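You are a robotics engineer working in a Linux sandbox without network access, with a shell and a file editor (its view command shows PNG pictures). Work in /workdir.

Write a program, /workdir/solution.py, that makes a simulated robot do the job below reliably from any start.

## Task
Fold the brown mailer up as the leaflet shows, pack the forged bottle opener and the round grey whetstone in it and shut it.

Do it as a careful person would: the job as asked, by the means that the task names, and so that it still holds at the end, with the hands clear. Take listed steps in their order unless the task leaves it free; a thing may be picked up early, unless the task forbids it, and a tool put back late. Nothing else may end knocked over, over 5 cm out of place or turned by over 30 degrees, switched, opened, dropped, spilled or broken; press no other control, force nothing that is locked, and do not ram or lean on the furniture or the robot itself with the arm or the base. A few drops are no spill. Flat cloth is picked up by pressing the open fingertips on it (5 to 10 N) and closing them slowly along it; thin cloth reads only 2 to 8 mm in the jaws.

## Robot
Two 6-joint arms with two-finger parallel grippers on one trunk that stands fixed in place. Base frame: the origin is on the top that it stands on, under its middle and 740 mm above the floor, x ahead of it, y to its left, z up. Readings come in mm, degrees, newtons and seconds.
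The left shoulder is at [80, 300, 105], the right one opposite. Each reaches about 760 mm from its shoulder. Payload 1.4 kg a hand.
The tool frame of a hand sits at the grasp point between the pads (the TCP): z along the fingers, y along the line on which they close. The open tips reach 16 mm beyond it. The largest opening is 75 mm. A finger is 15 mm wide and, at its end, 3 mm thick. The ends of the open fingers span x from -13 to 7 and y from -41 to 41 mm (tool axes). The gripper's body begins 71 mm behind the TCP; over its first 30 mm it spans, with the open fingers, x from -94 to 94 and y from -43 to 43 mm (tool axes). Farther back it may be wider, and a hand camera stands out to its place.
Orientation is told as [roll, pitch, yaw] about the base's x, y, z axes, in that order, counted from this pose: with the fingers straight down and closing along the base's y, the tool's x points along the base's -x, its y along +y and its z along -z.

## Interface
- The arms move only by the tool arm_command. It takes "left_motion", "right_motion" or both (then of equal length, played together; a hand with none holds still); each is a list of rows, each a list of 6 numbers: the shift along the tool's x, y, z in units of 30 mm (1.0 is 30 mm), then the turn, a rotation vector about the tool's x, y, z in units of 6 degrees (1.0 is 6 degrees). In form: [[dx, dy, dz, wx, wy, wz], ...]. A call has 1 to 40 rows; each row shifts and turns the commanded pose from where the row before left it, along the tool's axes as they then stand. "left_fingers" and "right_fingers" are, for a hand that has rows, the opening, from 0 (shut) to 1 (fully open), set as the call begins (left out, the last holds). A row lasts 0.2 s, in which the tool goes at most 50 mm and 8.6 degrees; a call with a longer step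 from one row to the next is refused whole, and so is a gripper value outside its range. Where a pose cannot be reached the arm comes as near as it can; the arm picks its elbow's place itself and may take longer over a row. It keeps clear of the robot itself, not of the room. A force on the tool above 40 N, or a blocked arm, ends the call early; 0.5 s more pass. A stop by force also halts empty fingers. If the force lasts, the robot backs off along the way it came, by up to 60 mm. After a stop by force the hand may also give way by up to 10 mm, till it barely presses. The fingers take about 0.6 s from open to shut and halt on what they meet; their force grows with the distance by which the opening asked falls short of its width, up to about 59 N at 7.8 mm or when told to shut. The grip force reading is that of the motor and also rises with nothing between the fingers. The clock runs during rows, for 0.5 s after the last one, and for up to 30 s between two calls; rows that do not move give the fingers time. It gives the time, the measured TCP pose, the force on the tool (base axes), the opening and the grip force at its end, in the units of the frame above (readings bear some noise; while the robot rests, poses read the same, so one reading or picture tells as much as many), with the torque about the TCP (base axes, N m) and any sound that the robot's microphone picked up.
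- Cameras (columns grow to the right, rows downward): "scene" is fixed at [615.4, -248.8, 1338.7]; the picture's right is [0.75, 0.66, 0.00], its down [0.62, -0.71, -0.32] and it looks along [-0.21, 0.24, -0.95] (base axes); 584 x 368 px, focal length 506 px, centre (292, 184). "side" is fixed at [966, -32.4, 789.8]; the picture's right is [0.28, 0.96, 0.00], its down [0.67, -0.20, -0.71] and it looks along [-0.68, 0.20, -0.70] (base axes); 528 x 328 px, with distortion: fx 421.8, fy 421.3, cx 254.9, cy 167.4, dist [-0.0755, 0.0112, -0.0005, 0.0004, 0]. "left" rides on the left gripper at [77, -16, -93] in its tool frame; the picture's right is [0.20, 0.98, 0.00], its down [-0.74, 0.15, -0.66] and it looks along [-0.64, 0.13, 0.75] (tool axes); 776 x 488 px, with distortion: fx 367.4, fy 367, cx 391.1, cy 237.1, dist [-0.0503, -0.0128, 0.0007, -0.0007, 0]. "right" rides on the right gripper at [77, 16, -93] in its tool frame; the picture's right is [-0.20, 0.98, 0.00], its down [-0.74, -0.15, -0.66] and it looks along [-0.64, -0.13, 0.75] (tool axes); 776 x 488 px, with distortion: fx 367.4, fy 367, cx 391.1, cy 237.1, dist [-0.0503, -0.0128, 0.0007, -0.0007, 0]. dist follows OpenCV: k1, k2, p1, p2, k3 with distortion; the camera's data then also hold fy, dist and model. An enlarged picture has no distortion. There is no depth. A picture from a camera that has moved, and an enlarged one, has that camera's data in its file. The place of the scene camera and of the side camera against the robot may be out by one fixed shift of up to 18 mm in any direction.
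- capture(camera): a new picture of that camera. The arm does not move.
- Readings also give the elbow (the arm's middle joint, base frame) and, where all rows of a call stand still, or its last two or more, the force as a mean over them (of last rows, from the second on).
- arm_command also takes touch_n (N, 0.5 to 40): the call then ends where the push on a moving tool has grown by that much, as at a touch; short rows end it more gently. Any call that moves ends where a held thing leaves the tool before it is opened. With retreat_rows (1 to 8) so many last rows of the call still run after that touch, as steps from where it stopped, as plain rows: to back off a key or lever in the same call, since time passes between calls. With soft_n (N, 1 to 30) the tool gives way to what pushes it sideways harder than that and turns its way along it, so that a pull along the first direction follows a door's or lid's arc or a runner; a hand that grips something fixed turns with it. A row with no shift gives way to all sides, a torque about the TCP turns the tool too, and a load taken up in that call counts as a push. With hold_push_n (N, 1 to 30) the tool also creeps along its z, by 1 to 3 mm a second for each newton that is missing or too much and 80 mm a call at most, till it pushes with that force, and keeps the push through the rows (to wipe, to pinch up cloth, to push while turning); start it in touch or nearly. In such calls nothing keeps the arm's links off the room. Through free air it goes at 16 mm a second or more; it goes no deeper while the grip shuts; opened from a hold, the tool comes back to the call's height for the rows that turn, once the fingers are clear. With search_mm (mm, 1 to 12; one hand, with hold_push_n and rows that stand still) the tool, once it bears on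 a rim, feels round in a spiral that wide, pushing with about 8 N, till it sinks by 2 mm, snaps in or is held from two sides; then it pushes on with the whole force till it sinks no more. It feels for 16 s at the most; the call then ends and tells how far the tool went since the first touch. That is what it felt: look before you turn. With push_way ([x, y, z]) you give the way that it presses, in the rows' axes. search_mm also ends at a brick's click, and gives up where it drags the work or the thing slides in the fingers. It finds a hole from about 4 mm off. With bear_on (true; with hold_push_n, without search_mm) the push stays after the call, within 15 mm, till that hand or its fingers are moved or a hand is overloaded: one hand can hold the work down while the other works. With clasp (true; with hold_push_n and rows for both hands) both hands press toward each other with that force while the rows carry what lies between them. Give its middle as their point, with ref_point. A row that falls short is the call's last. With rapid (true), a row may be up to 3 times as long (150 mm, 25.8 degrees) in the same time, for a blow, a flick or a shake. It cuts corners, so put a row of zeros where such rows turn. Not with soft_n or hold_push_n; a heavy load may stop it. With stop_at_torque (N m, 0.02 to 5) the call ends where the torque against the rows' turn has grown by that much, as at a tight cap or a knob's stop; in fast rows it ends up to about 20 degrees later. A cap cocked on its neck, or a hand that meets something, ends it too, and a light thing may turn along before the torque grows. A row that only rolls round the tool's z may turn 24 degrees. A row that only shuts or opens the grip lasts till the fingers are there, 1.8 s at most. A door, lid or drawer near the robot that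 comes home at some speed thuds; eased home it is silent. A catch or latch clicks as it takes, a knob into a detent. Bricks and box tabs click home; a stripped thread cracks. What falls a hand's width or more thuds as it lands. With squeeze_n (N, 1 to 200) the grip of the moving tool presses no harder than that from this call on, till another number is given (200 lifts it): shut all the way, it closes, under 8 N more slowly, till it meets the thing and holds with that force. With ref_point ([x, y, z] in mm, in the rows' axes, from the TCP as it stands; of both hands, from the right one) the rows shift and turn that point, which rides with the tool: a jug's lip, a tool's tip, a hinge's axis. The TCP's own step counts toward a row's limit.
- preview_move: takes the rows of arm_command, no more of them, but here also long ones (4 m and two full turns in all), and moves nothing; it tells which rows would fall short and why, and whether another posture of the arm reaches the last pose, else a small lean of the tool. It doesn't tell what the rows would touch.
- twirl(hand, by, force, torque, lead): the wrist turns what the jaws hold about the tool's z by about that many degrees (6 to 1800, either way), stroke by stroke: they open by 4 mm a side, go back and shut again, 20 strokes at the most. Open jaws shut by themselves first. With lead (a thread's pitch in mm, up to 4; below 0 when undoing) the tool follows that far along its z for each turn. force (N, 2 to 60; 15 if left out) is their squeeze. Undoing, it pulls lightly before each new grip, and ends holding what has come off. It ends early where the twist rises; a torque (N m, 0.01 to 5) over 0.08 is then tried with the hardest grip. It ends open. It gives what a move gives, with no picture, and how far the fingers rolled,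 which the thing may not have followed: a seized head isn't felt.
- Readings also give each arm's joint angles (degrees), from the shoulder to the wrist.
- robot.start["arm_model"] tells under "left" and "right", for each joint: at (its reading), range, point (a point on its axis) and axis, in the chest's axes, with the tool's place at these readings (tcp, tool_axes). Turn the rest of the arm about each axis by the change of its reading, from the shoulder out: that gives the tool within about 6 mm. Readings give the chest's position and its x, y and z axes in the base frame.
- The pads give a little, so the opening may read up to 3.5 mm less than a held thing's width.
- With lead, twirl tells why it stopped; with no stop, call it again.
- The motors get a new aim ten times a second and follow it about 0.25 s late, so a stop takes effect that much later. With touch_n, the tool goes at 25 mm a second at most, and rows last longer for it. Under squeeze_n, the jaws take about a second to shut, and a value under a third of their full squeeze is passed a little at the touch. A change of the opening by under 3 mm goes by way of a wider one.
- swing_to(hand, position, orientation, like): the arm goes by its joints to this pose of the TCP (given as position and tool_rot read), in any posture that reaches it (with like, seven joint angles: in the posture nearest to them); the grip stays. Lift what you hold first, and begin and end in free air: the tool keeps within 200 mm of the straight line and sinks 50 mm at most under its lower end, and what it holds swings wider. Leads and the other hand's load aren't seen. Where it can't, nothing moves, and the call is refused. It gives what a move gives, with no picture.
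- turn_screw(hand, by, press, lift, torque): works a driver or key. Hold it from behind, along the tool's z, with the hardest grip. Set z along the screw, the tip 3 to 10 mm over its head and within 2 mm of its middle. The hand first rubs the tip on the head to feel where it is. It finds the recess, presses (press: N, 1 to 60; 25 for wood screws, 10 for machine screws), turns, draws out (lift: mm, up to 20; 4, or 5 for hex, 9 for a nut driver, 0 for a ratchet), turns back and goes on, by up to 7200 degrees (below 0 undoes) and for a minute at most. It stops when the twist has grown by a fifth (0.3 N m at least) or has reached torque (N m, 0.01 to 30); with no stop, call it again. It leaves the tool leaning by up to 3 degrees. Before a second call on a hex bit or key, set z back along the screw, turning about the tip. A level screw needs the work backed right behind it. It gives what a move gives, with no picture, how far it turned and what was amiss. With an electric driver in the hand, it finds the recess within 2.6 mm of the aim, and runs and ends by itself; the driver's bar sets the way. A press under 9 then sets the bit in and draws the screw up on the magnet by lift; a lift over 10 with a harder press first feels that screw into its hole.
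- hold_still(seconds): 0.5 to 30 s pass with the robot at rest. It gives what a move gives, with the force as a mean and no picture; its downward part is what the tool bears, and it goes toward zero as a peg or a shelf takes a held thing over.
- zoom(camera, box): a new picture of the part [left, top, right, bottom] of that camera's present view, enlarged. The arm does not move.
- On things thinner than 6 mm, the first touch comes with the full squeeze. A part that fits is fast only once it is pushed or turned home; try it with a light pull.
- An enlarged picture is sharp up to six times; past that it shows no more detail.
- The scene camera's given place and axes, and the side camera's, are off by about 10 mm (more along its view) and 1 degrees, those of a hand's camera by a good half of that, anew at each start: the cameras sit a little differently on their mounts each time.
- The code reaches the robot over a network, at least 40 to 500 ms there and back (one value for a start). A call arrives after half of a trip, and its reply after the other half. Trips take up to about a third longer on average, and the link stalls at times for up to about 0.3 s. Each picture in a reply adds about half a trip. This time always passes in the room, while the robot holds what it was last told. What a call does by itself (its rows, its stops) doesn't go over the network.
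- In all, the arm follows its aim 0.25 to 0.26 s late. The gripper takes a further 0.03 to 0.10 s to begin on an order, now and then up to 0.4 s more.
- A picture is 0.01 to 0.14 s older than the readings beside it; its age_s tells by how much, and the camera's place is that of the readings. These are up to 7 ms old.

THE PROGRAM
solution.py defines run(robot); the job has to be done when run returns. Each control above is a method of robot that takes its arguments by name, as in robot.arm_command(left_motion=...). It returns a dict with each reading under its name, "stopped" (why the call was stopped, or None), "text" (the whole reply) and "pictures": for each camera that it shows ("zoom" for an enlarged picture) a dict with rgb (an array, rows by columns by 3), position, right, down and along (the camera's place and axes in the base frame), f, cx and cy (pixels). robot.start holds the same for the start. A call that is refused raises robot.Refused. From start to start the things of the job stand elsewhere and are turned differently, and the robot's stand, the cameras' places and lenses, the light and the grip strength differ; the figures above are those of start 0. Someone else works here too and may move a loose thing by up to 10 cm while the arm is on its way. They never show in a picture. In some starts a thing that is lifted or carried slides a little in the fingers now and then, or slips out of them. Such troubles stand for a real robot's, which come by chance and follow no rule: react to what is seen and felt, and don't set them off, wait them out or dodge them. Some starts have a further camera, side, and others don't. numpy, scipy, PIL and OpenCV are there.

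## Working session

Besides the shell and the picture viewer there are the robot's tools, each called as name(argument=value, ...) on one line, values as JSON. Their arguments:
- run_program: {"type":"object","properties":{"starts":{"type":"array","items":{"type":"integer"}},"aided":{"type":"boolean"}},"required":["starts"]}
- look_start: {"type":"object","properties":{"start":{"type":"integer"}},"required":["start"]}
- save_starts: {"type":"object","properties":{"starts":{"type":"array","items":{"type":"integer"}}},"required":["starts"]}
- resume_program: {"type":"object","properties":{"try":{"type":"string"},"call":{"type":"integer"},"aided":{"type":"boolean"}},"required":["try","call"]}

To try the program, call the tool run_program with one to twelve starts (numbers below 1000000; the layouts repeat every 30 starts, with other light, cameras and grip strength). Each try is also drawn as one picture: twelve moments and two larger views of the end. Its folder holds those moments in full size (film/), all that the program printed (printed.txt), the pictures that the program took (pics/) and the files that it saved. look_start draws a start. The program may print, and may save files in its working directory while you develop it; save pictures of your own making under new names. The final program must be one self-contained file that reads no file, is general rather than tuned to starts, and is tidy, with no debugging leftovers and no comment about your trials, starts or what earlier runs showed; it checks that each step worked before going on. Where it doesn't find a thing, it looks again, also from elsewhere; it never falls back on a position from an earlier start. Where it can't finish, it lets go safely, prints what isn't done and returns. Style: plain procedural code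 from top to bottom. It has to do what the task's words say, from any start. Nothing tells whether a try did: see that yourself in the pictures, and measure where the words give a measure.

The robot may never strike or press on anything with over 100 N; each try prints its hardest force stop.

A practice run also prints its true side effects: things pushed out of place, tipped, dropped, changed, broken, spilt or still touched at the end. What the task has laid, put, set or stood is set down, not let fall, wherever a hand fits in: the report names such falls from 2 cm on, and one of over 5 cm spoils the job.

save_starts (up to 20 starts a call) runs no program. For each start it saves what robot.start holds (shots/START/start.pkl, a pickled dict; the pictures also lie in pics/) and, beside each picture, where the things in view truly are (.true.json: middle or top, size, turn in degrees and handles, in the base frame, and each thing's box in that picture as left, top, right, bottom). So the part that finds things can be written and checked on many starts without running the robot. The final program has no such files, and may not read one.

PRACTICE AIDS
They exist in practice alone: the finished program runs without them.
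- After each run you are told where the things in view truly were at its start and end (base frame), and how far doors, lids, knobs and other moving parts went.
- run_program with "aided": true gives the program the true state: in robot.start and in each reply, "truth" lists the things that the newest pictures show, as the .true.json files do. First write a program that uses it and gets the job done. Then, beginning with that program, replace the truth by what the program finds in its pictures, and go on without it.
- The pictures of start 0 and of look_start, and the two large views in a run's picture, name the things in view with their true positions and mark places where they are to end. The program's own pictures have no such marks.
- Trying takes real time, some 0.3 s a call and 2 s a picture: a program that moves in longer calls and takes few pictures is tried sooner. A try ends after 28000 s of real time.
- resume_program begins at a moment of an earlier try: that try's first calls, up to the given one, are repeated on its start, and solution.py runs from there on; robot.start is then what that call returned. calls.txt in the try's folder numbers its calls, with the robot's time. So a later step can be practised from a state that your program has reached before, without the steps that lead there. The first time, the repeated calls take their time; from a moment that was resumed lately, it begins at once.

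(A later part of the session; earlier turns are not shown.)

```bash
cd /workdir; cat dev/job.py dev/dbg.py dev/build.py dev/last.sh dev/e11.py dev/e12.py dev/e13.py
```

```text
# Where the mailer is folded (x, y, yaw), and where its middle is kept while it is turned there.
BENCH, TURNING_SPOT, MIDDLE = np.array([230.0, 15, -90]), np.array([215.0, 15]), np.array([0, 40.0, 0])
ALOFT = [0, -5, 62, 70, 90, 0]
HAND = {1: "right", -1: "left"}
TAG = {1: "+", -1: "-"}
X, Y = np.array([1.0, 0, 0]), np.array([0, 1.0, 0])


def to_box(point):
    centre, frame = box_frame()
    return frame.T @ (np.array(point, float) - centre)


def wrapped(degrees):
    return (degrees + 180) % 360 - 180


def leaning(toward, tilt, camera):
    """Tool axes with the hand leaning that way from upright, and its camera on the given side."""
    return spin(np.cross(UP, toward), tilt) @ pointing(-UP, camera)


def facing(hand, place, tilt=18):
    """Tool axes at a place for a hand that looks away from its own shoulder."""
    back = unit((to_box([60, 300 * SIDE[hand], 0]) - place) * [1, 1, 0])
    return leaning(back, tilt, back)


def both(waypoints, step=20, turn=6, **options):
    """Moves several hands at once along straight lines."""
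    play({hand: trace(hand, way, step, turn) for hand, way in waypoints.items()}, **options)


def grip(hand, opening, squeeze=200, rest=2):
    play({hand: []}, {hand: opening}, rest, squeeze_n=squeeze)


def lift(*hands, by=40):
    """Takes the strain out of the arms where they stand, then lifts the hands."""
    ways = {}
    for hand in hands:
        place, axes = hand_pose(hand)
        ways[hand] = [pose(place, axes, push=(0, 0, -4))] if state["extra"][hand].any() else []
        ways[hand] += [pose(place + 4 * UP, axes), pose(place + by * UP, axes)]
    both(ways, step=12)


def bear_down(spots, force):
    """Sets fingertips on the card: {hand: (place, axes)}."""
    both({hand: [pose(place + 12 * UP, axes)] for hand, (place, axes) in spots.items()})
    both({hand: [pose(place - UP, axes), pose(place - UP, axes, push=-force * UP)] for hand, (place, axes) in spots.items()}, step=5)


def rise():
    """Takes both hands straight up, above all that stands on the table, and ahead of their shoulders."""
    ways = {}
    for hand in SIDE:
        place, axes = hand_pose(hand)
        back = facing(hand, place, 0)[:, 0]
        ways[hand] = [pose([*place[:2], z], spin(np.cross(UP, back), tilt) @ axes) for z, tilt in ((140, 8), (220, 24), (320, 44))]
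    both(ways, step=30)
    swing({hand: [ALOFT] for hand in SIDE})


def on_card(point, margin=14):
    ring = point[:2] + margin * np.array([(np.cos(a), np.sin(a)) for a in np.arange(12) * np.pi / 6] + [(0, 0)])
    return np.any([inside(name, ring, 0.1) for name in NAMES], 0).all()


def slide(grips, goal):
    """Slides the flat mailer to (x, y, yaw) under one fingertip or two: {hand: point of the card}."""
    force, start = 8.0, state["belief"][:3].copy()
    bear_down({hand: (p, facing(hand, p)) for hand, p in grips.items()}, force)
    before = np.array([hand_pose(hand)[0] for hand in grips])
    middle, angle = np.mean(list(grips.values()), 0), wrapped(goal[2] - start[2])
    shift = to_box([*goal[:2], 0] + spin(UP, goal[2]) @ middle) - middle
    count = int(max(np.linalg.norm(shift) / 14, abs(angle) / 4)) + 2
    ways = {}
    for hand, p in grips.items():
        path = [middle + t * shift + spin(UP, t * angle) @ (p - middle) - UP for t in np.linspace(0, 1, count + 1)]
        ways[hand] = [pose(b, facing(hand, b), push=force * (0.27 * unit(b - a + 1e-6) - UP)) for a, b in zip(path, path[1:])]
    both(ways, step=50, turn=30)
    after = np.array([hand_pose(hand)[0] for hand in grips])
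    lift(*grips)
    (ax, ay, _), (bx, by, _) = before[0] - before[-1], after[0] - after[-1]
    angle = np.degrees(np.arctan2(ax * by - ay * bx, ax * bx + ay * by))
    centre, frame = box_frame()
    state["belief"][:2] = (centre + frame @ (after.mean(0) - spin(UP, angle) @ before.mean(0)))[:2]
    state["belief"][2] = wrapped(start[2] + angle)
    doubt(6, 3)


def hover(grips):
    """Brings hands over points of the flat card, looks, and shuts the fingers."""
    known = {hand: hand in state["calibrated"] for hand in grips}
    travel({hand: [pose(p + 45 * UP, facing(hand, p))] for hand, p in grips.items()}, {hand: 0 if known[hand] else 75 for hand in grips})
    for hand in grips:
        if not known[hand] and find_mount(hand):
            state["calibrated"].add(hand)
        look(hand, reaches=WIDE)
    if not all(known.values()):
        play({hand: [] for hand in grips}, {hand: 0 for hand in grips}, 2)


WIDE = (40, 24, 12, 6, 4, 3)


def spot_for(yaw):
    """The mailer's place when its middle is on the turning spot."""
    return np.r_[TURNING_SPOT - (spin(UP, yaw) @ MIDDLE)[:2], yaw]


def place_mailer():
    """Slides the flat mailer in front of the robot and turns its lid away from it."""
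    for _ in range(12):
        miss = BENCH - state["belief"][:3]
        miss[2] = wrapped(miss[2])
        goal = spot_for(state["belief"][2])
        if np.linalg.norm(miss[:2]) < 12 and abs(miss[2]) < 3:
            return
        if np.linalg.norm(goal[:2] - state["belief"][:2]) > 90:
            options = [(hand, np.array([x, y, CARD])) for hand in SIDE for x in (-70, 0, 70) for y in (-30, 0, 30)]
            hand, point = min(options, key=lambda o: abs(np.linalg.norm(to_box([60, 300 * SIDE[o[0]], 0]) - o[1]) - 340) + np.linalg.norm(o[1]) / 2)
            grips = {hand: point}
            swing({other: [ALOFT] for other in SIDE if other != hand})
        elif abs(miss[2]) > 20:
            stroke = miss[2] / np.ceil((abs(miss[2]) - 5) / 64)
            across = spin(UP, 90 - stroke / 2 - state["belief"][2]) @ X * 125
            middles = sorted((np.array([x, y, CARD]) for x in range(-40, 41, 5) for y in range(-10, 81, 5)), key=lambda p: np.linalg.norm(p - MIDDLE))
            middle = next(p for p in middles if on_card(p + across) and on_card(p - across))
            grips, goal = {"left": middle + across, "right": middle - across}, spot_for(state["belief"][2] + stroke)
        else:
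            grips, goal = {HAND[s]: np.array([128.0 * s, 0, CARD]) for s in HAND}, BENCH
        hover(grips)
        slide(grips, goal)
        look(next(iter(grips)), reaches=WIDE)
        say("slid")
    raise Stuck("the mailer would not slide into place")


def fold(name):
    return state["folds"].get(name, 0.0)


def on_panel(name, folds, x, y, off=0.0):
    """The point that lies that far off a panel's outer face, and the panel's axes, at these folds."""
    turns, shifts = panel_frames({**state["folds"], **folds})
    i = NAMES.index(name)
    return turns[i] @ [x, y, -off] + shifts[i], turns[i]


def prise(hand, names, crease, out, length, camera, tilt, wanted, most):
    """Lifts a flap off the table: one finger pins the card behind the crease, the other grips the edge by friction."""
    flat, axis, loose = leaning(camera, tilt, camera), np.cross(out, UP), {name: 8 for name in names}
    side = -np.sign(flat[:, 1] @ out)

    def rolled(roll, opening, back=0, force=0):
        axes = spin(axis, roll) @ flat
        return pose(crease - inset * out + (CARD - 1) * UP - back * axes[:, 2], axes, TIP + side * opening / 2 * Y, -force * UP)

    def edge(angle):
        run, rise = inset + length * np.cos(np.radians(angle)), length * np.sin(np.radians(angle))
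        return np.hypot(run, rise), np.degrees(np.arctan2(rise, run))

    for attempt in range(6):
        angle = max(sum(map(fold, names)), 0)
        if angle >= wanted:
            break
        peak = min(18 + 6 * angle, 40 + 1.6 * angle, most)
        inset = min(np.sqrt(70.5 ** 2 - (length * np.sin(np.radians(angle))) ** 2) - length * np.cos(np.radians(angle)), 30)
        (span, slope), (end_span, end_slope) = edge(angle), edge(peak)
        start = max(slope - 10, min(slope / 3, 3) - 2.6)
        end, narrow = start + end_slope - slope, np.cos(np.radians(slope - start))
        if attempt == 0:
            travel({hand: [rolled(start, 75, 70), rolled(start, 75, 25)]}, {hand: 75})
            look(hand, loose)
        move(hand, [rolled(start, 75, 25), rolled(start, 75, 8)], step=10)
        look(hand, loose)
        move(hand, [rolled(start, 75), rolled(start, 75, 0, 18)], step=5)
        say("  landed %.1f" % start, hand)
        move(hand, [rolled(start, span * narrow, 0, 18)], end_span * narrow - 9, rest=6, squeeze_n=11)
        say("  pinched %.1f" % (span * narrow), hand)
        move(hand, [rolled(end, end_span * narrow, 0, 18)], turn=3 if angle < 3 else 4, rest=14)
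        say("  rolled %.1f %.0f" % (end_span * narrow, peak), hand); shot(names[0])
        move(hand, [rolled(end, 75, 0, 18)], 75, rest=1, squeeze_n=200)
        move(hand, [rolled(end, 75, -1, 3), rolled(end, 75, 30)], step=10)
        doubt(2, 1)
        state["folds"].update({name: max(fold(name), 0.4 * peak / len(names)) for name in names})
        look(hand, loose)
    if attempt:
        travel({hand: [rolled(end / 2, 75, 90)]})
    say("prised", hand)
    return sum(map(fold, names)) >= wanted


# ---- development only ----
import builtins, pickle, copy, base64, zlib, time as _time
np.set_printoptions(precision=1, suppress=True, linewidth=220)
_LOG = open('log.txt', 'w'); _D = {'n': 0, 'log': [], 'truth': {}, 'looks': 0}
def print(*a): builtins.print(*a, file=_LOG, flush=True)
def _note(r):
    for t in r.get('truth') or []: _D['truth'][t['name'].replace('brown mailer ', '')] = dict(t, n=_D['n'])
_call = call
def call(name, **a):
    r = _call(name, **a); _D['n'] += 1; _note(r)
    rem = [l for l in r['text'].split('\n') if l and not l.startswith(('time', 'left', 'right', 'chest'))] if name == 'arm_command' else []
    if rem: print('   REMARK', _D['n'], rem)
    _D['log'].append([_D['n'], name, {k: v for k, v in r.items() if k != 'pictures'}, snap()])
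    if len(_D['log']) % 10 == 0: dump()
    return r
def snap(): return copy.deepcopy({k: v for k, v in state.items() if k != 'robot'} | {'reply': {k: v for k, v in state['reply'].items() if k not in ('pictures', 'truth', 'arm_model')}})
def dump(): pickle.dump(_D['log'], open('log.pkl', 'wb'))
TN = {'front wall': 'front', 'back wall': 'back', 'lid': 'lid', 'tuck flap': 'tuck'}
for _s, _t in (('right', '+'), ('left', '-')):
    for _a, _b in (('outer wall', 'outer'), ('wall top', 'top'), ('inner wall', 'inner'), ('front ear', 'front ear'), ('back ear', 'back ear'), ('lid wing', 'wing')):
        TN[_s + ' ' + _a] = _b + _t
def true_folds(): return {TN[k]: t['now'] for k, t in _D['truth'].items() if k in TN}
def true_box(): b = _D['truth']['brown mailer']; return np.array([*b['centre'][:2], b['yaw']])
def say(tag='', *hands):
    out = [tag, '#%d' % _D['n'], 't%.0f' % state['reply']['time']]
    for h in hands:
        p, r = hand_pose(h); out += [h[0].upper(), p, 'z', np.round(r[:, 2], 2).tolist(), 'w', width(h), 'dq', joints_now(h) - state['goal'][h]]
    if 'brown mailer' in _D['truth']:
        b = _D['truth']['brown mailer']
        out += ['| box', true_box().astype(int), b['centre'][2], b['tilt'], ' '.join('%s%s=%.0f' % ('' if t['n'] == _D['n'] else '~', TN[k], t['now']) for k, t in _D['truth'].items() if k in TN and abs(t['now']) > 0.9)]
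    print(*out)
def mark(name): _D['log'][-1][3] = snap(); print('MARK', name, _D['n']); dump()
def restore(robot, blob):
    _D['n'], s, _D['truth'] = pickle.loads(zlib.decompress(base64.b64decode(blob))); state.update(s); state['robot'] = robot
_look = look
def look(hand, *a, **k):
    fit = _look(hand, *a, **k)
    _D['log'][-1][3] = snap()
    if fit is None: print('   look', hand, _D['n'], 'FAILED'); return None
    im = fit['camera']['rgb'][:, :, ::-1].copy()
    for u, g in zip(*fit['marks']): cv2.circle(im, (int(round(u[0] * 16)), int(round(u[1] * 16))), 18, (0, 255, 0) if g else (0, 0, 255), -1, cv2.LINE_AA, 4)
    cv2.putText(im, '%d %s' % (_D['n'], hand), (5, 24), 0, 0.8, (0, 255, 255), 2); cv2.imwrite('fit_%03d.jpg' % _D['n'], im)
    loose = (a[0] if a else k.get('loose')) or {}
    print('   look', hand, _D['n'], 'good', fit['good'], '%.2f' % fit['share'], 'chg', fit['change'][:6], 'box', state['belief'][:3], 'dq', offsets(hand), ' '.join('%s=%.0f(%.0f)' % (n, fit['folds'][n], s) for n, s in zip(loose, fit['sd'][6:])))
    return fit
def shot(*a, **k): pass
def force(h):
    q = joints_now(h); dq = state['goal'][h] + state['extra'][h] - q
    return box_frame()[1].T @ np.linalg.lstsq(np.degrees(jacobian(h, q, TIP)[:3]).T[:5] / STIFFNESS[:5, None], np.radians(dq)[:5], rcond=None)[0]
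"""build.py EXPERIMENT [MARKFILE]: assembles a development solution.py"""
import sys,base64,zlib,os
parts=['model','fit','arm','see']+[p for p in('find','job') if os.path.exists(f'/workdir/dev/{p}.py')]+['dbg',sys.argv[1]]
s=''.join(open(f'/workdir/dev/{p}.py').read() for p in parts)
if len(sys.argv)>2:
    import pickle
    import glob
    d=glob.glob(f'/workdir/runs/{int(sys.argv[2]):03d}_*')[0]; L=[l for l in pickle.load(open(d+'/log.pkl','rb')) if l[0]<=int(sys.argv[3])]
    T={}
    for l in L:
        for t in l[2].get('truth') or []: T[t['name'].replace('brown mailer ','')]=dict(t,n=l[0])
    raw=pickle.dumps((L[-1][0],L[-1][3],T)); print(os.path.basename(d),'call',L[-1][0],L[-1][1])
    s+='\nBLOB=%r\n'%base64.b64encode(zlib.compress(raw)).decode()
else: s+='\nBLOB=None\n'
s+='''
def run(robot):
    try:
        if BLOB: restore(robot,BLOB)
        else: begin(robot); _note(robot.start)
        trial()
    except Exception:
        import traceback; print(traceback.format_exc())
    dump()
'''
open('/workdir/solution.py','w').write(s)
#!/bin/bash
d=$(ls -d /workdir/runs/* | tail -1); echo $d; cat $d/log.txt; date +%T
def trial():
    state['belief'][:3]=true_box(); state['spread'][:3,:3]=np.diag([3,3,1])**2
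    rise(); shot('risen'); say('risen','left','right')
    place_mailer(); mark('placed'); shot('placed')
def trial():
    if not BLOB:
        state['belief'][:3]=true_box(); state['spread'][:3,:3]=np.diag([3,3,1])**2
        rise(); place_mailer(); mark('placed')
    if 1: swing({'left':[ALOFT]})
    prise('right',['back'],np.array([110,52.5,0]),Y,55.5,X,20,50,100); mark('back')
    prise('right',['front'],np.array([40,-52.5,0]),-Y,58.6,X,10,28,68); mark('front')
def preview(hand, poses):
    p,r=state['aim'][hand]; rows=[]
    for p1,r1 in poses:
        rows.append([float(v) for v in np.r_[r.T@(p1-p)/30, turn_of(r.T@r1)/6]]); p,r=p1,r1
    return state['robot'].preview_move(**{hand+'_motion':rows})['text']
def trial():
    state['belief'][:3]=0; h='right'; B=np.array([60,-300,0.])
    for az,tilt,roll,z in ((30,0,0,3),(30,18,0,3),(30,18,60,3),(30,0,90,3),(30,-15,0,3)):
        u=spin(UP,az)@X; R=leaning(-u,tilt,spin(UP,roll)@-u)
        t=_time.time(); print(az,tilt,roll,z,preview(h,[(B+u*d+UP*z-R@TIP,R) for d in range(300,90,-10)]),_time.time()-t)
    for az,roll in ((-30,0),(-60,0),(-60,90),(-90,0),(-110,0)):
        u=spin(UP,az)@X; P=np.array([10,0,0.]); out=[]
        for d in range(200,50,-10):
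            p=P+u*d+3*UP; R=facing(h,p,0)@spin(UP,roll); out.append((p-R@TIP,R))
        print('post',az,roll,preview(h,out))
```

```bash
cd /workdir; cat dev/sim.py dev/clear.py dev/rep.py dev/an.py dev/dry.py; ls runs; ls runs/024_start28; ls shots | tr '\n' ' '
```

```text
"""My own rough replica (measured sizes, guessed card law) for checking motions: sim.py [x y yaw] [fold=deg ...]"""
import sys,os,time,pickle,numpy as np,cv2,mujoco
from scipy.spatial.transform import Rotation as Ro
from scipy.spatial import ConvexHull
os.chdir('/workdir/tmp'); G={}
exec(compile(open(os.environ.get('SOL','/workdir/solution.py')).read(),'solution','exec'),G)
PANELS,NAMES,SIDE,FINGER,forward,inverse=[G[k] for k in('PANELS','NAMES','SIDE','FINGER','forward','inverse')]
R0=np.diag([-1.,1,-1]); MU=float(os.environ.get('MU',1.2)); KC=float(os.environ.get('KC',.7))
def f(v): return ' '.join('%.6g'%x for x in np.ravel(v))
def bx(x0,x1,y0,y1,z0,z1): return np.array([(x,y,z) for x in(x0,x1) for y in(y0,y1) for z in(z0,z1)],float)
def cyl(a,b,r,n=10):
    a,b=np.array(a,float),np.array(b,float); d=(b-a)/np.linalg.norm(b-a); u=np.cross(d,[.3,.5,.8]); u/=np.linalg.norm(u); v=np.cross(d,u)
    return np.array([p+r*(np.cos(t)*u+np.sin(t)*v) for p in(a,b) for t in np.arange(n)*2*np.pi/n])
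GEO={}; assets=[]
def geom(name,P,col,extra=''):
    GEO[name]=(P,col); assets.append(f'<mesh name="{name}" vertex="{f(P/1000)}"/>'); return f'<geom name="{name}" type="mesh" mesh="{name}" {extra}/>'
def inert(m,p=(0,0,0),i=1e-3): return f'<inertial mass="{m}" pos="{f(p)}" diaginertia="{i} {i} {i}"/>'
def arm(h):
    s=SIDE[h]; c=(90,90,100) if s>0 else (110,90,70); E=f'contype="{2 if s>0 else 4}" conaffinity="{13 if s>0 else 11}" priority="1" friction="{MU} .005 .0001"'
    fl=np.radians([.33,.75,.5,.33,.5,.5])*[80,80,80,10,10,10]; dm=[5,5,5,1,1,1]
    J=lambda i,ax:f'<joint name="{h}{i}" axis="{f(ax)}" damping="{dm[i]}" frictionloss="{fl[i]}" armature="{.03 if i<3 else .005}" solreffriction=".004 1" solimpfriction=".99 .999 .001"/>'
    fo=252.24*np.array([-np.sin(np.radians(13.76)),0,np.cos(np.radians(13.76))]); fing=''
    for sd in(-1,1):
        S=G['finger_points'](0,sd); gs=''.join(geom(f'{h} finger{sd} {i}',np.r_[S[i],S[i+1]],c,E) for i in range(len(S)-1))+geom(f'{h} finger{sd} root',bx(-85,10,0,sd*26,-71,-57),c,E)
        fing+=f'<body name="{h}f{sd}" gravcomp="1">{inert(.07,i=1e-4)}<joint name="{h}f{sd}" type="slide" axis="0 {sd} 0" range="0 .0375" damping="30" armature=".3" solreflimit=".004 1"/>{gs}</body>'
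    hand=geom(h+' rail',bx(-94,10,-43,43,-92,-71),c,E)+geom(h+' motor',cyl((-44,0,-90),(-44,0,-195),30),c,E)+geom(h+' camera',bx(70,104,-16*s-17,-16*s+17,-122,-86),c,E)+geom(h+' stalk',cyl((-20,0,-122),(80,-16*s,-112),9,6),c,E)
    return f'''<body gravcomp="1" pos="{f([.06,.3*s,.105])}">{inert(.5)}{J(0,(0,0,-s))}{geom(h+' base',cyl((0,0,-100),(0,0,35),50),c,'contype="0" conaffinity="9"')}
<body gravcomp="1" pos=".02 0 0">{inert(1.4,(0,0,.13),.01)}{J(1,(0,1,0))}{geom(h+' upper',cyl((0,0,0),(0,0,290),40),(200,200,200),E)}
<body gravcomp="1" pos="0 0 .264">{inert(1,fo/2000,.006)}{J(2,(0,1,0))}{geom(h+' fore',cyl((-50,0,0),fo*1.1,33),(200,200,200),E)}
<body gravcomp="1" pos="{f(fo/1000)}">{inert(.45,(0,0,.05))}{J(3,(0,1,0))}{geom(h+' wrist',cyl((0,0,-20),(0,0,74),36),c,E)}{geom(h+' wrist motor',cyl((-100,0,74),(30,0,74),30),c,E)}
<body gravcomp="1" pos="0 0 .074">{inert(.35)}{J(4,(-s,0,0))}
<body gravcomp="1">{inert(.1)}{J(5,(0,0,-s))}<body name="{h}" gravcomp="1" pos=".0441 0 .1659">{inert(.6,(-.03,0,-.1))}{hand}{fing}</body></body></body></body></body></body></body>'''
def panel(n,origin):
    par,(px,py),(dx,dy),out=PANELS[n]; o=np.array([px,py,1.5]) if par else np.array([0,0,1.5]); out=np.array(out,float)
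    P=np.array([(x,y,z) for x,y in out for z in(0,3)])-o; a=ConvexHull(out).volume
    j=f'<joint name="{n}" axis="{dy} {-dx} 0" stiffness="{KC*hl(n)/1000}" damping="{.06*KC*hl(n)/1000}" armature="2e-5" frictionloss="{.13*KC*hl(n)/1000}" range="-12 140" solreffriction=".004 1" solimpfriction=".99 .999 .001" solreflimit=".004 1"/>' if par else '<freejoint name="box"/>'
    col=(215,165,110) if n[:3] in('bas','lid','out') else (225,140,90) if 'ear' in n or 'wing' in n else (195,170,120)
    return f'<body name="{n}" pos="{f((o-origin)/1000)}">{j}{geom(n,P,col,f"""mass="{a*5e-7}" contype="1" conaffinity="15" """)}'+''.join(panel(k,o) for k in NAMES if PANELS[k][0]==n)+'</body>'
def hl(n): return {'fro':190,'bac':190,'lid':175,'tuc':165,'out':105,'top':99,'inn':98,'win':92}[n[:3]] if 'ear' not in n else 53
THINGS=[('opener',bx(-66,66,-9,9,-8.5,8.5),(50,50,50)),('stone',cyl((0,0,-8.5),(0,0,8.5),27.5,14),(170,170,170))]
body=arm('left')+arm('right')+panel('base',np.zeros(3))+''.join(f'<body name="{n}" pos="{-.3} {.2*i-.1} .009"><freejoint name="{n}"/>{geom(n,P,c,"""mass=".1" contype="1" conaffinity="15" """)}</body>' for i,(n,P,c) in enumerate(THINGS))
post=geom('post',cyl((10,0,4),(10,0,25),55),(60,60,90),'contype="8" conaffinity="7"')+geom('pole',cyl((10,0,25),(10,0,700),16),(60,60,90),'contype="8" conaffinity="7"')
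act=''.join(f'<position name="{h}{i}" joint="{h}{i}" kp="{80 if i<3 else 10}"/>' for h in SIDE for i in range(6))+''.join(f'<position name="{h}f" joint="{h}f1" kp="30000" forcerange="-100 100"/>' for h in SIDE)
ex=''.join(f'<exclude body1="{a}" body2="{b}"/>' for t in'+-' for a,b in(('outer'+t,'inner'+t),('base','inner'+t)))
m=mujoco.MjModel.from_xml_string(f'''<mujoco><option timestep=".002" integrator="implicitfast" cone="elliptic" impratio="10"/><default><geom friction=".27 .005 .0001" solref=".004 1" solimp=".95 .99 .001"/></default>
<asset>{''.join(assets)}</asset><worldbody><geom name="table" type="plane" size="2 2 .1" contype="8" conaffinity="7"/>{post}{body}</worldbody><contact>{ex}</contact>
<equality>{''.join(f'<joint joint1="{h}f1" joint2="{h}f-1" solref=".004 1" solimp=".99 .999 .001"/>' for h in SIDE)}</equality><actuator>{act}</actuator></mujoco>''')
d=mujoco.MjData(m); QA={h:[m.joint(f'{h}{i}').qposadr[0] for i in range(6)] for h in SIDE}; HI=[m.joint(n).qposadr[0] for n in NAMES[1:]]
FACES={}
for n,(P,c) in GEO.items():
    H=ConvexHull(P); F={}
    for s_,e in zip(H.simplices,H.equations): F.setdefault(tuple(np.round(e,3)),set()).update(s_)
    FACES[n]=[(np.array(e[:3]),list(i)) for e,i in F.items()]
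def render(eye,at,size=(560,400),span=420,label=''):
    eye,at=np.array(eye,float),np.array(at,float); a=at-eye; D=np.linalg.norm(a); a/=D; r=np.cross(a,[0,0,1]); r/=np.linalg.norm(r); M=np.stack([r,np.cross(a,r),a]); W,H=size; fo=W*D/span
    im=np.full((H,W,3),235,np.uint8); Z=np.zeros((H,W))
    for n,(P,c) in GEO.items():
        b=m.geom(n).bodyid[0]; R=d.xmat[b].reshape(3,3); Q=(P@R.T+d.xpos[b]*1000-eye)@M.T
        if Q[:,2].min()<50: continue
        U=Q[:,:2]/Q[:,2:]*fo+[W/2,H/2]
        for nn,i in FACES[n]:
            N=M@R@nn; k=N@Q[i[0]]
            if k>=0: continue
            x0,y0=np.maximum(U[i].min(0).astype(int)-1,0); x1,y1=np.minimum(U[i].max(0).astype(int)+2,[W,H])
            if x1<=x0 or y1<=y0: continue
            mk=np.zeros((y1-y0,x1-x0),np.uint8); hull=cv2.convexHull(np.round((U[i]-[x0,y0])*16).astype(np.int32)); cv2.fillConvexPoly(mk,hull,1,8,4); cv2.polylines(mk,[hull],True,2,1,8,4)
            iz=np.minimum((N[0]*(np.arange(x0,x1)-W/2)[None]/fo+N[1]*(np.arange(y0,y1)-H/2)[:,None]/fo+N[2])/k,1/Q[i,2].min())
            ok=(mk>0)&(iz>Z[y0:y1,x0:x1]); Z[y0:y1,x0:x1][ok]=iz[ok]; sh=.65+.35*abs((R@nn)@[.3,.4,.87])
            im[y0:y1,x0:x1][ok]=(np.array(c[::-1])*sh*np.where(mk[ok]==2,.6,1)[:,None]).astype(np.uint8)
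    cv2.putText(im,label,(4,16),0,.5,(0,0,200),1); return im
class Sim:
    class Refused(Exception): pass
    def __init__(s,box,folds={}):
        s.cmd={}; s.open={h:.0375 for h in SIDE}; s.sq={h:59 for h in SIDE}; f0=np.array([folds.get(n,0.) for n in NAMES[1:]]); s.rest=np.maximum(f0-7,0); s.shots=[]; s.latched={}; s.hits={}
        for h in SIDE:
            q=np.array([0,24.8,75,80,90,0.]); d.qpos[QA[h]]=np.radians(q-[0,0,0,0,90,0]); s.cmd[h]=forward(h,q)
            for sd in(1,-1): d.joint(f'{h}f{sd}').qpos=.0375
        s.q={h:d.qpos[QA[h]].copy() for h in SIDE}; d.qpos[HI]=np.radians(f0)
        d.joint('box').qpos=[box[0]/1000,box[1]/1000,.0015,np.cos(np.radians(box[2]/2)),0,0,np.sin(np.radians(box[2]/2))]; mujoco.mj_forward(m,d); s.start=s.reply()
    def folds(s): return dict(zip(NAMES[1:],np.degrees(d.qpos[HI])))
    def box(s): R=d.body('base').xmat.reshape(3,3); return np.r_[d.body('base').xpos[:2]*1000,np.degrees(np.arctan2(R[1,0],R[0,0]))],np.degrees(np.arccos(min(R[2,2],1)))
    def reply(s):
        r={'time':d.time,'stopped':None,'text':'','pictures':{}}
        for h in SIDE:
            r[h+'_position']=d.body(h).xpos*1000; r[h+'_tool_rot']=Ro.from_matrix(d.body(h).xmat.reshape(3,3)@R0).as_euler('xyz',degrees=True)
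            r[h+'_joint angles']=np.insert(np.degrees(d.qpos[QA[h]])+[0,0,0,0,90,0],2,0); r[h+'_width']=round(max(d.joint(h+'f1').qpos[0]*2000,0),1); r[h+'_grip_force']=0
        b,t=s.box(); F=s.folds()
        r['truth']=[{'name':'brown mailer','centre':[*b[:2],round(d.body('base').xpos[2]*1000)],'yaw':b[2],'tilt':round(t)}]+[{'name':k,'now':F[v]} for k,v in G['TN'].items()]
        return r
    def tick(s,goal):
        for h in SIDE:
            s.q[h]+=(goal[h]-s.q[h])*.12; i=m.actuator(h+'0').id; d.ctrl[i:i+6]=s.q[h]; a=m.actuator(h+'f'); c=d.ctrl[a.id] if d.time else .0375
            d.ctrl[a.id]=c+np.clip((s.open[h] or -.004)-c,-.0012,.0012); a.forcerange=[-2*s.sq[h],100]
        th=np.degrees(d.qpos[HI]); want=.62*(th-18); s.rest=np.maximum(s.rest,want-5); s.rest+=np.maximum(want-s.rest,0)*.02/1.5
        for t in'+-':
            ii=[NAMES.index(k+t)-1 for k in('outer','top','inner')]; P=d.body('inner'+t); e=d.body('base').xmat.reshape(3,3).T@(P.xpos+P.xmat.reshape(3,3)@[float(t+'.0564'),0,0]-d.body('base').xpos)*1000
            if t not in s.latched and abs(e[0])>89 and abs(e[0])<96 and e[2]<4.5 and th[ii[2]]>40:
                s.latched[t]=ii; G['print']('   SIM click',t)
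                for i in ii: m.joint(NAMES[i+1]).stiffness=5
        for ii in s.latched.values(): s.rest[ii]=90
        m.qpos_spring[HI]=np.radians(s.rest); mujoco.mj_step(m,d,10)
        for i,c in enumerate(d.contact):
            a,b=m.geom(c.geom1).name,m.geom(c.geom2).name; ra,rb=a.startswith(('left','right')),b.startswith(('left','right'))
            if ra or rb:
                if not ra: a,b=b,a
                F=np.zeros(6); mujoco.mj_contactForce(m,d,i,F)
                if F[0]>.05: k=(a,b); s.hits[k]=max(s.hits.get(k,0),F[0])
    def run(s,T):
        goal={h:np.radians(inverse(h,*s.cmd[h])[0]-[0,0,0,0,90,0]) for h in SIDE}; old=getattr(s,'goal',goal); n=int(round(T/.02))
        for i in range(n): s.tick({h:old[h]+(goal[h]-old[h])*min((i+1)/10,1) for h in SIDE})
        s.goal=goal
    def arm_command(s,**k):
        s.hits={}; s.run(.2)
        for h in SIDE:
            if h+'_fingers' in k: s.open[h]=k[h+'_fingers']*.0375
            if 'squeeze_n' in k and h+'_motion' in k: s.sq[h]=min(k['squeeze_n'],59)
        for i in range(len(k.get('left_motion') or k['right_motion'])):
            for h in SIDE:
                if h+'_motion' in k: r=np.array(k[h+'_motion'][i]); p,R=s.cmd[h]; s.cmd[h]=(p+R@r[:3]*30,R@Ro.from_rotvec(np.radians(r[3:]*6)).as_matrix())
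            s.run(.2)
        s.run(.7 if 'squeeze_n' not in k else 2)
        bad={f'{a}/{b}':round(v,1) for(a,b),v in s.hits.items() if 'finger' not in a or b.startswith(('left','right','po')) or (b=='table' and a[-1]!='0') or os.environ.get('ALL')}
        if bad: G['print']('   SIM HIT',bad)
        return s.reply()
    def hold_still(s,seconds): s.run(seconds); return s.reply()
    def capture(s,camera): s.run(.2); return {'text':''}
    def shot(s,label,eye=(250,-600,450),at=(0,0,50),span=480):
        b,_=s.box(); B=G['spin']((0,0,1),b[2]); c=np.r_[b[:2],0]; s.shots.append(render(c+B@eye,c+B@at,span=span,label=str(label)))
def look(h,loose=None,**k):
    G['call']('capture',camera=h); st=G['state']; st['belief'][:3]=S.box()[0]+rng.normal(0,NOISE,3)*[1,1,.3]; F=S.folds()
    st['folds']={**st['folds'],**{n:F[n]+rng.normal(0,NOISE*2) for n in loose or {}}}; return {'good':200,'share':.8}
if __name__=='__main__':
    a=[x for x in sys.argv[1:] if '=' not in x]; NOISE=float(os.environ.get('NOISE',0)); rng=np.random.default_rng(int(os.environ.get('SEED',0)))
    F={}
    for x in sys.argv[1:]:
        if '=' in x: k,v=x.split('='); F.update({n:float(v) for n in NAMES if n==k or n[:-1]==k.replace('_',' ') or n==k.replace('_',' ')})
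    S=Sim([float(x) for x in a],F); G.update(look=look,find_mount=lambda h:True,shot=S.shot,BLOB=None,SIM=S,dump=lambda:0); t=time.time(); G['run'](S)
    print(open('log.txt').read(),'sim %.0f s, real %.0f s'%(d.time,time.time()-t))
    if S.shots:
        c=3 if len(S.shots)<=9 else 4; I=S.shots+[S.shots[0]*0]*(-len(S.shots)%c); cv2.imwrite('s.png',np.vstack([np.hstack(I[i:i+c]) for i in range(0,len(I),c)]))
"""clearance between the hand and the panels"""
exec(''.join(open(f'/workdir/dev/{p}.py').read() for p in('model','fit','arm','see','job')))
np.set_printoptions(precision=1,suppress=True,linewidth=220)
state['folds']={}; state['belief']=np.r_[BENCH,np.zeros(12)]
def _box(x0,x1,y0,y1,z0,z1,d=5):
    g=np.stack(np.meshgrid(*[np.linspace(a,b,max(int((b-a)/d)+1,2)) for a,b in((x0,x1),(y0,y1),(z0,z1))]),-1).reshape(-1,3)
    return g[np.any(np.isclose(g,[x0,y0,z0])|np.isclose(g,[x1,y1,z1]),1)]
_C={}
def hand_points(hand,w):
    if (hand,w) in _C: return _C[hand,w]
    F=np.array(FINGER+[(-71,-85,10,0,26)],float); P={}; s=SIDE[hand]
    for sd in(-1,1):
        pts=[]
        for z in np.r_[np.arange(16,-20,-2.),np.arange(-20,-72,-4.)]:
            x0,x1,y0,y1=[np.interp(-z,-F[:,0],F[:,k]) for k in(1,2,3,4)]; q=_box(x0,x1,y0,y1,z,z,2.5 if z>-20 else 4); q=np.unique(q,axis=0)
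            q=q[np.isclose(q[:,0],x0)|np.isclose(q[:,0],x1)|np.isclose(q[:,1],y0)|np.isclose(q[:,1],y1)]; q[:,1]=sd*(q[:,1]+w/2); pts.append(q)
        P['f%+d'%sd]=np.vstack(pts)
    P['rail']=_box(-94,10,-43,43,-92,-71); P['motor']=_box(-72,-16,-28,28,-195,-92,7); P['cam']=np.r_[_box(70,104,-16*s-17,-16*s+17,-122,-86),_box(-20,70,-8*s-10,-8*s+10,-126,-108,7)]
    _C[hand,w]=P; return P
def pdist(name,q):
    a=np.array(PANELS[name][3],float); e=np.roll(a,-1,0)-a; d=q[:,None,:2]-a; t=np.clip(np.sum(d*e,-1)/np.sum(e*e,1),0,1)
    r=np.linalg.norm(d-t[...,None]*e,axis=-1).min(1)*~inside(name,q[:,:2]); return np.hypot(r,np.maximum(abs(q[:,2]-1.5)-1.5,0))
def clearance(hand,wp,w,folds,names=NAMES,far=12):
    place,axes,point,_=wp; T,S=panel_frames(folds); out={}
    for k,P in hand_points(hand,w).items():
        Q=(P-point)@axes.T+place
        if Q[:,2].min()<far: out[k,'table']=Q[:,2].min()
        for n in names:
            i=NAMES.index(n); q=(Q-S[i])@T[i]; q=q[abs(q[:,2]-1.5)<far]
            if len(q):
                d=pdist(n,q).min()
                if d<far: out[k,n]=d
    return out
def show(c): return ' '.join('%s/%s=%.0f'%(*k,v) for k,v in sorted(c.items(),key=lambda t:t[1]))
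"""rep.py RUN FROM TO : hand poses per call"""
exec(open('/workdir/dev/an.py').read())
np.set_printoptions(precision=1)
d=glob.glob('/workdir/runs/'+sys.argv[1]+'*')[0]
for n,name,r,s in pickle.load(open(d+'/log.pkl','rb')):
    if int(sys.argv[2])<=n<=int(sys.argv[3]) and name!='capture':
        state.update(s); out=[n,'t%.0f'%r['time']]
        for h in SIDE:
            q=joints_now(h); dq=state['goal'][h]+state['extra'][h]-q
            F=box_frame()[1].T@np.linalg.lstsq(np.degrees(jacobian(h,q,TIP)[:3]).T[:5]/STIFFNESS[:5,None],np.radians(dq)[:5],rcond=None)[0]
            out+=[h[0].upper(),hand_pose(h)[0],'F',F,'w',width(h),'read',np.array(r[h+'_contact_force'])]
        print(*out)
import sys,json,re,pickle,glob,os,time
exec(''.join(open(f'/workdir/dev/{p}.py').read() for p in('model','fit','arm','see')))
np.set_printoptions(precision=2,suppress=True,linewidth=220)
def load(f):
    p=json.load(open(f.replace('.png','.json')))
    for k in ('position','right','down','along','dist'):
        if k in p: p[k]=np.array(p[k],float)
    p['rgb']=cv2.imread(f)[:,:,::-1].copy(); return p
def tile(ims,cols,w,out='/workdir/tmp/s.png'):
    ims=[cv2.resize(i,(w,int(w*0.63)),interpolation=cv2.INTER_AREA) for i in ims]
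    while len(ims)%cols: ims.append(ims[0]*0)
    cv2.imwrite(out,np.vstack([np.hstack(ims[i:i+cols]) for i in range(0,len(ims),cols)]))
import sys,pickle,json,glob,os,numpy as np
from scipy.spatial.transform import Rotation as Ro
R0=np.diag([-1.,1,-1]); SIDE=('left','right')
os.chdir('/workdir/tmp'); g={}
exec(open('/workdir/solution.py').read(),g)
class Mock:
    class Refused(Exception): pass
    def __init__(s,i):
        s.start=pickle.load(open(f'/workdir/shots/{i}/start.pkl','rb')); T={}
        for f in glob.glob(f'/workdir/shots/{i}/pics/*.true.json'):
            for t in json.load(open(f))['things']: T[t['name']]=t
        s.start['truth']=list(T.values()); s.t=0; s.w={h:75. for h in SIDE}; s.n=0
    def rep(s):
        r=dict(s.start); r['time']=round(s.t,1); r['text']=''; r['stopped']=None
        if g['BLOB']: r['truth']=[]
        for h in SIDE:
            q=g['state']['goal'][h]; p,R=g['forward'](h,q)
            r[h+'_position']=p; r[h+'_tool_rot']=Ro.from_matrix(R@R0).as_euler('xyz',degrees=True).tolist(); r[h+'_joint angles']=np.insert(q,2,0); r[h+'_width']=s.w[h]
        return r
    def arm_command(s,**k):
        for h in SIDE:
            if h+'_fingers' in k: s.w[h]=k[h+'_fingers']*75
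        s.t+=0.9+0.2*len(k.get('left_motion') or k.get('right_motion'))
        return s.rep()
    def hold_still(s,seconds): s.t+=seconds; return s.rep()
    def capture(s,camera): s.n+=1; return dict(s.rep(),pictures=s.start['pictures'])
    def zoom(s,camera,box): s.n+=1; return dict(s.rep(),pictures={'zoom':s.start['pictures'][camera]})
m=Mock(int(sys.argv[1])); g['look']=lambda h,*a,**k:m.capture(h); g['find_mount']=lambda h:True
g['run'](m); t=open('log.txt').read(); print(t[t.index('Traceback'):] if 'Traceback' in t else 'dry ok',m.t,'s',m.n,'pictures')
003_start23
004_start2
005_start10
006_start2
007_start2
008_start17
009_start17
010_start17
011_start17
012_start3
013_start3
014_start3
015_start3
016_start3
017_start3
018_start3
019_start3
020_start3
021_start3
022_start10
022_start13
022_start2
023_start26
023_start28
024_start28
calls.txt
film
film.png
log.pkl
log.txt
pics
printed.txt
solution.py
0 10 12 13 14 15 16 17 18 19 2 20 21 22 23 24 25 26 27 28 3 30 31 35 4 41 6 7 8 9 
```

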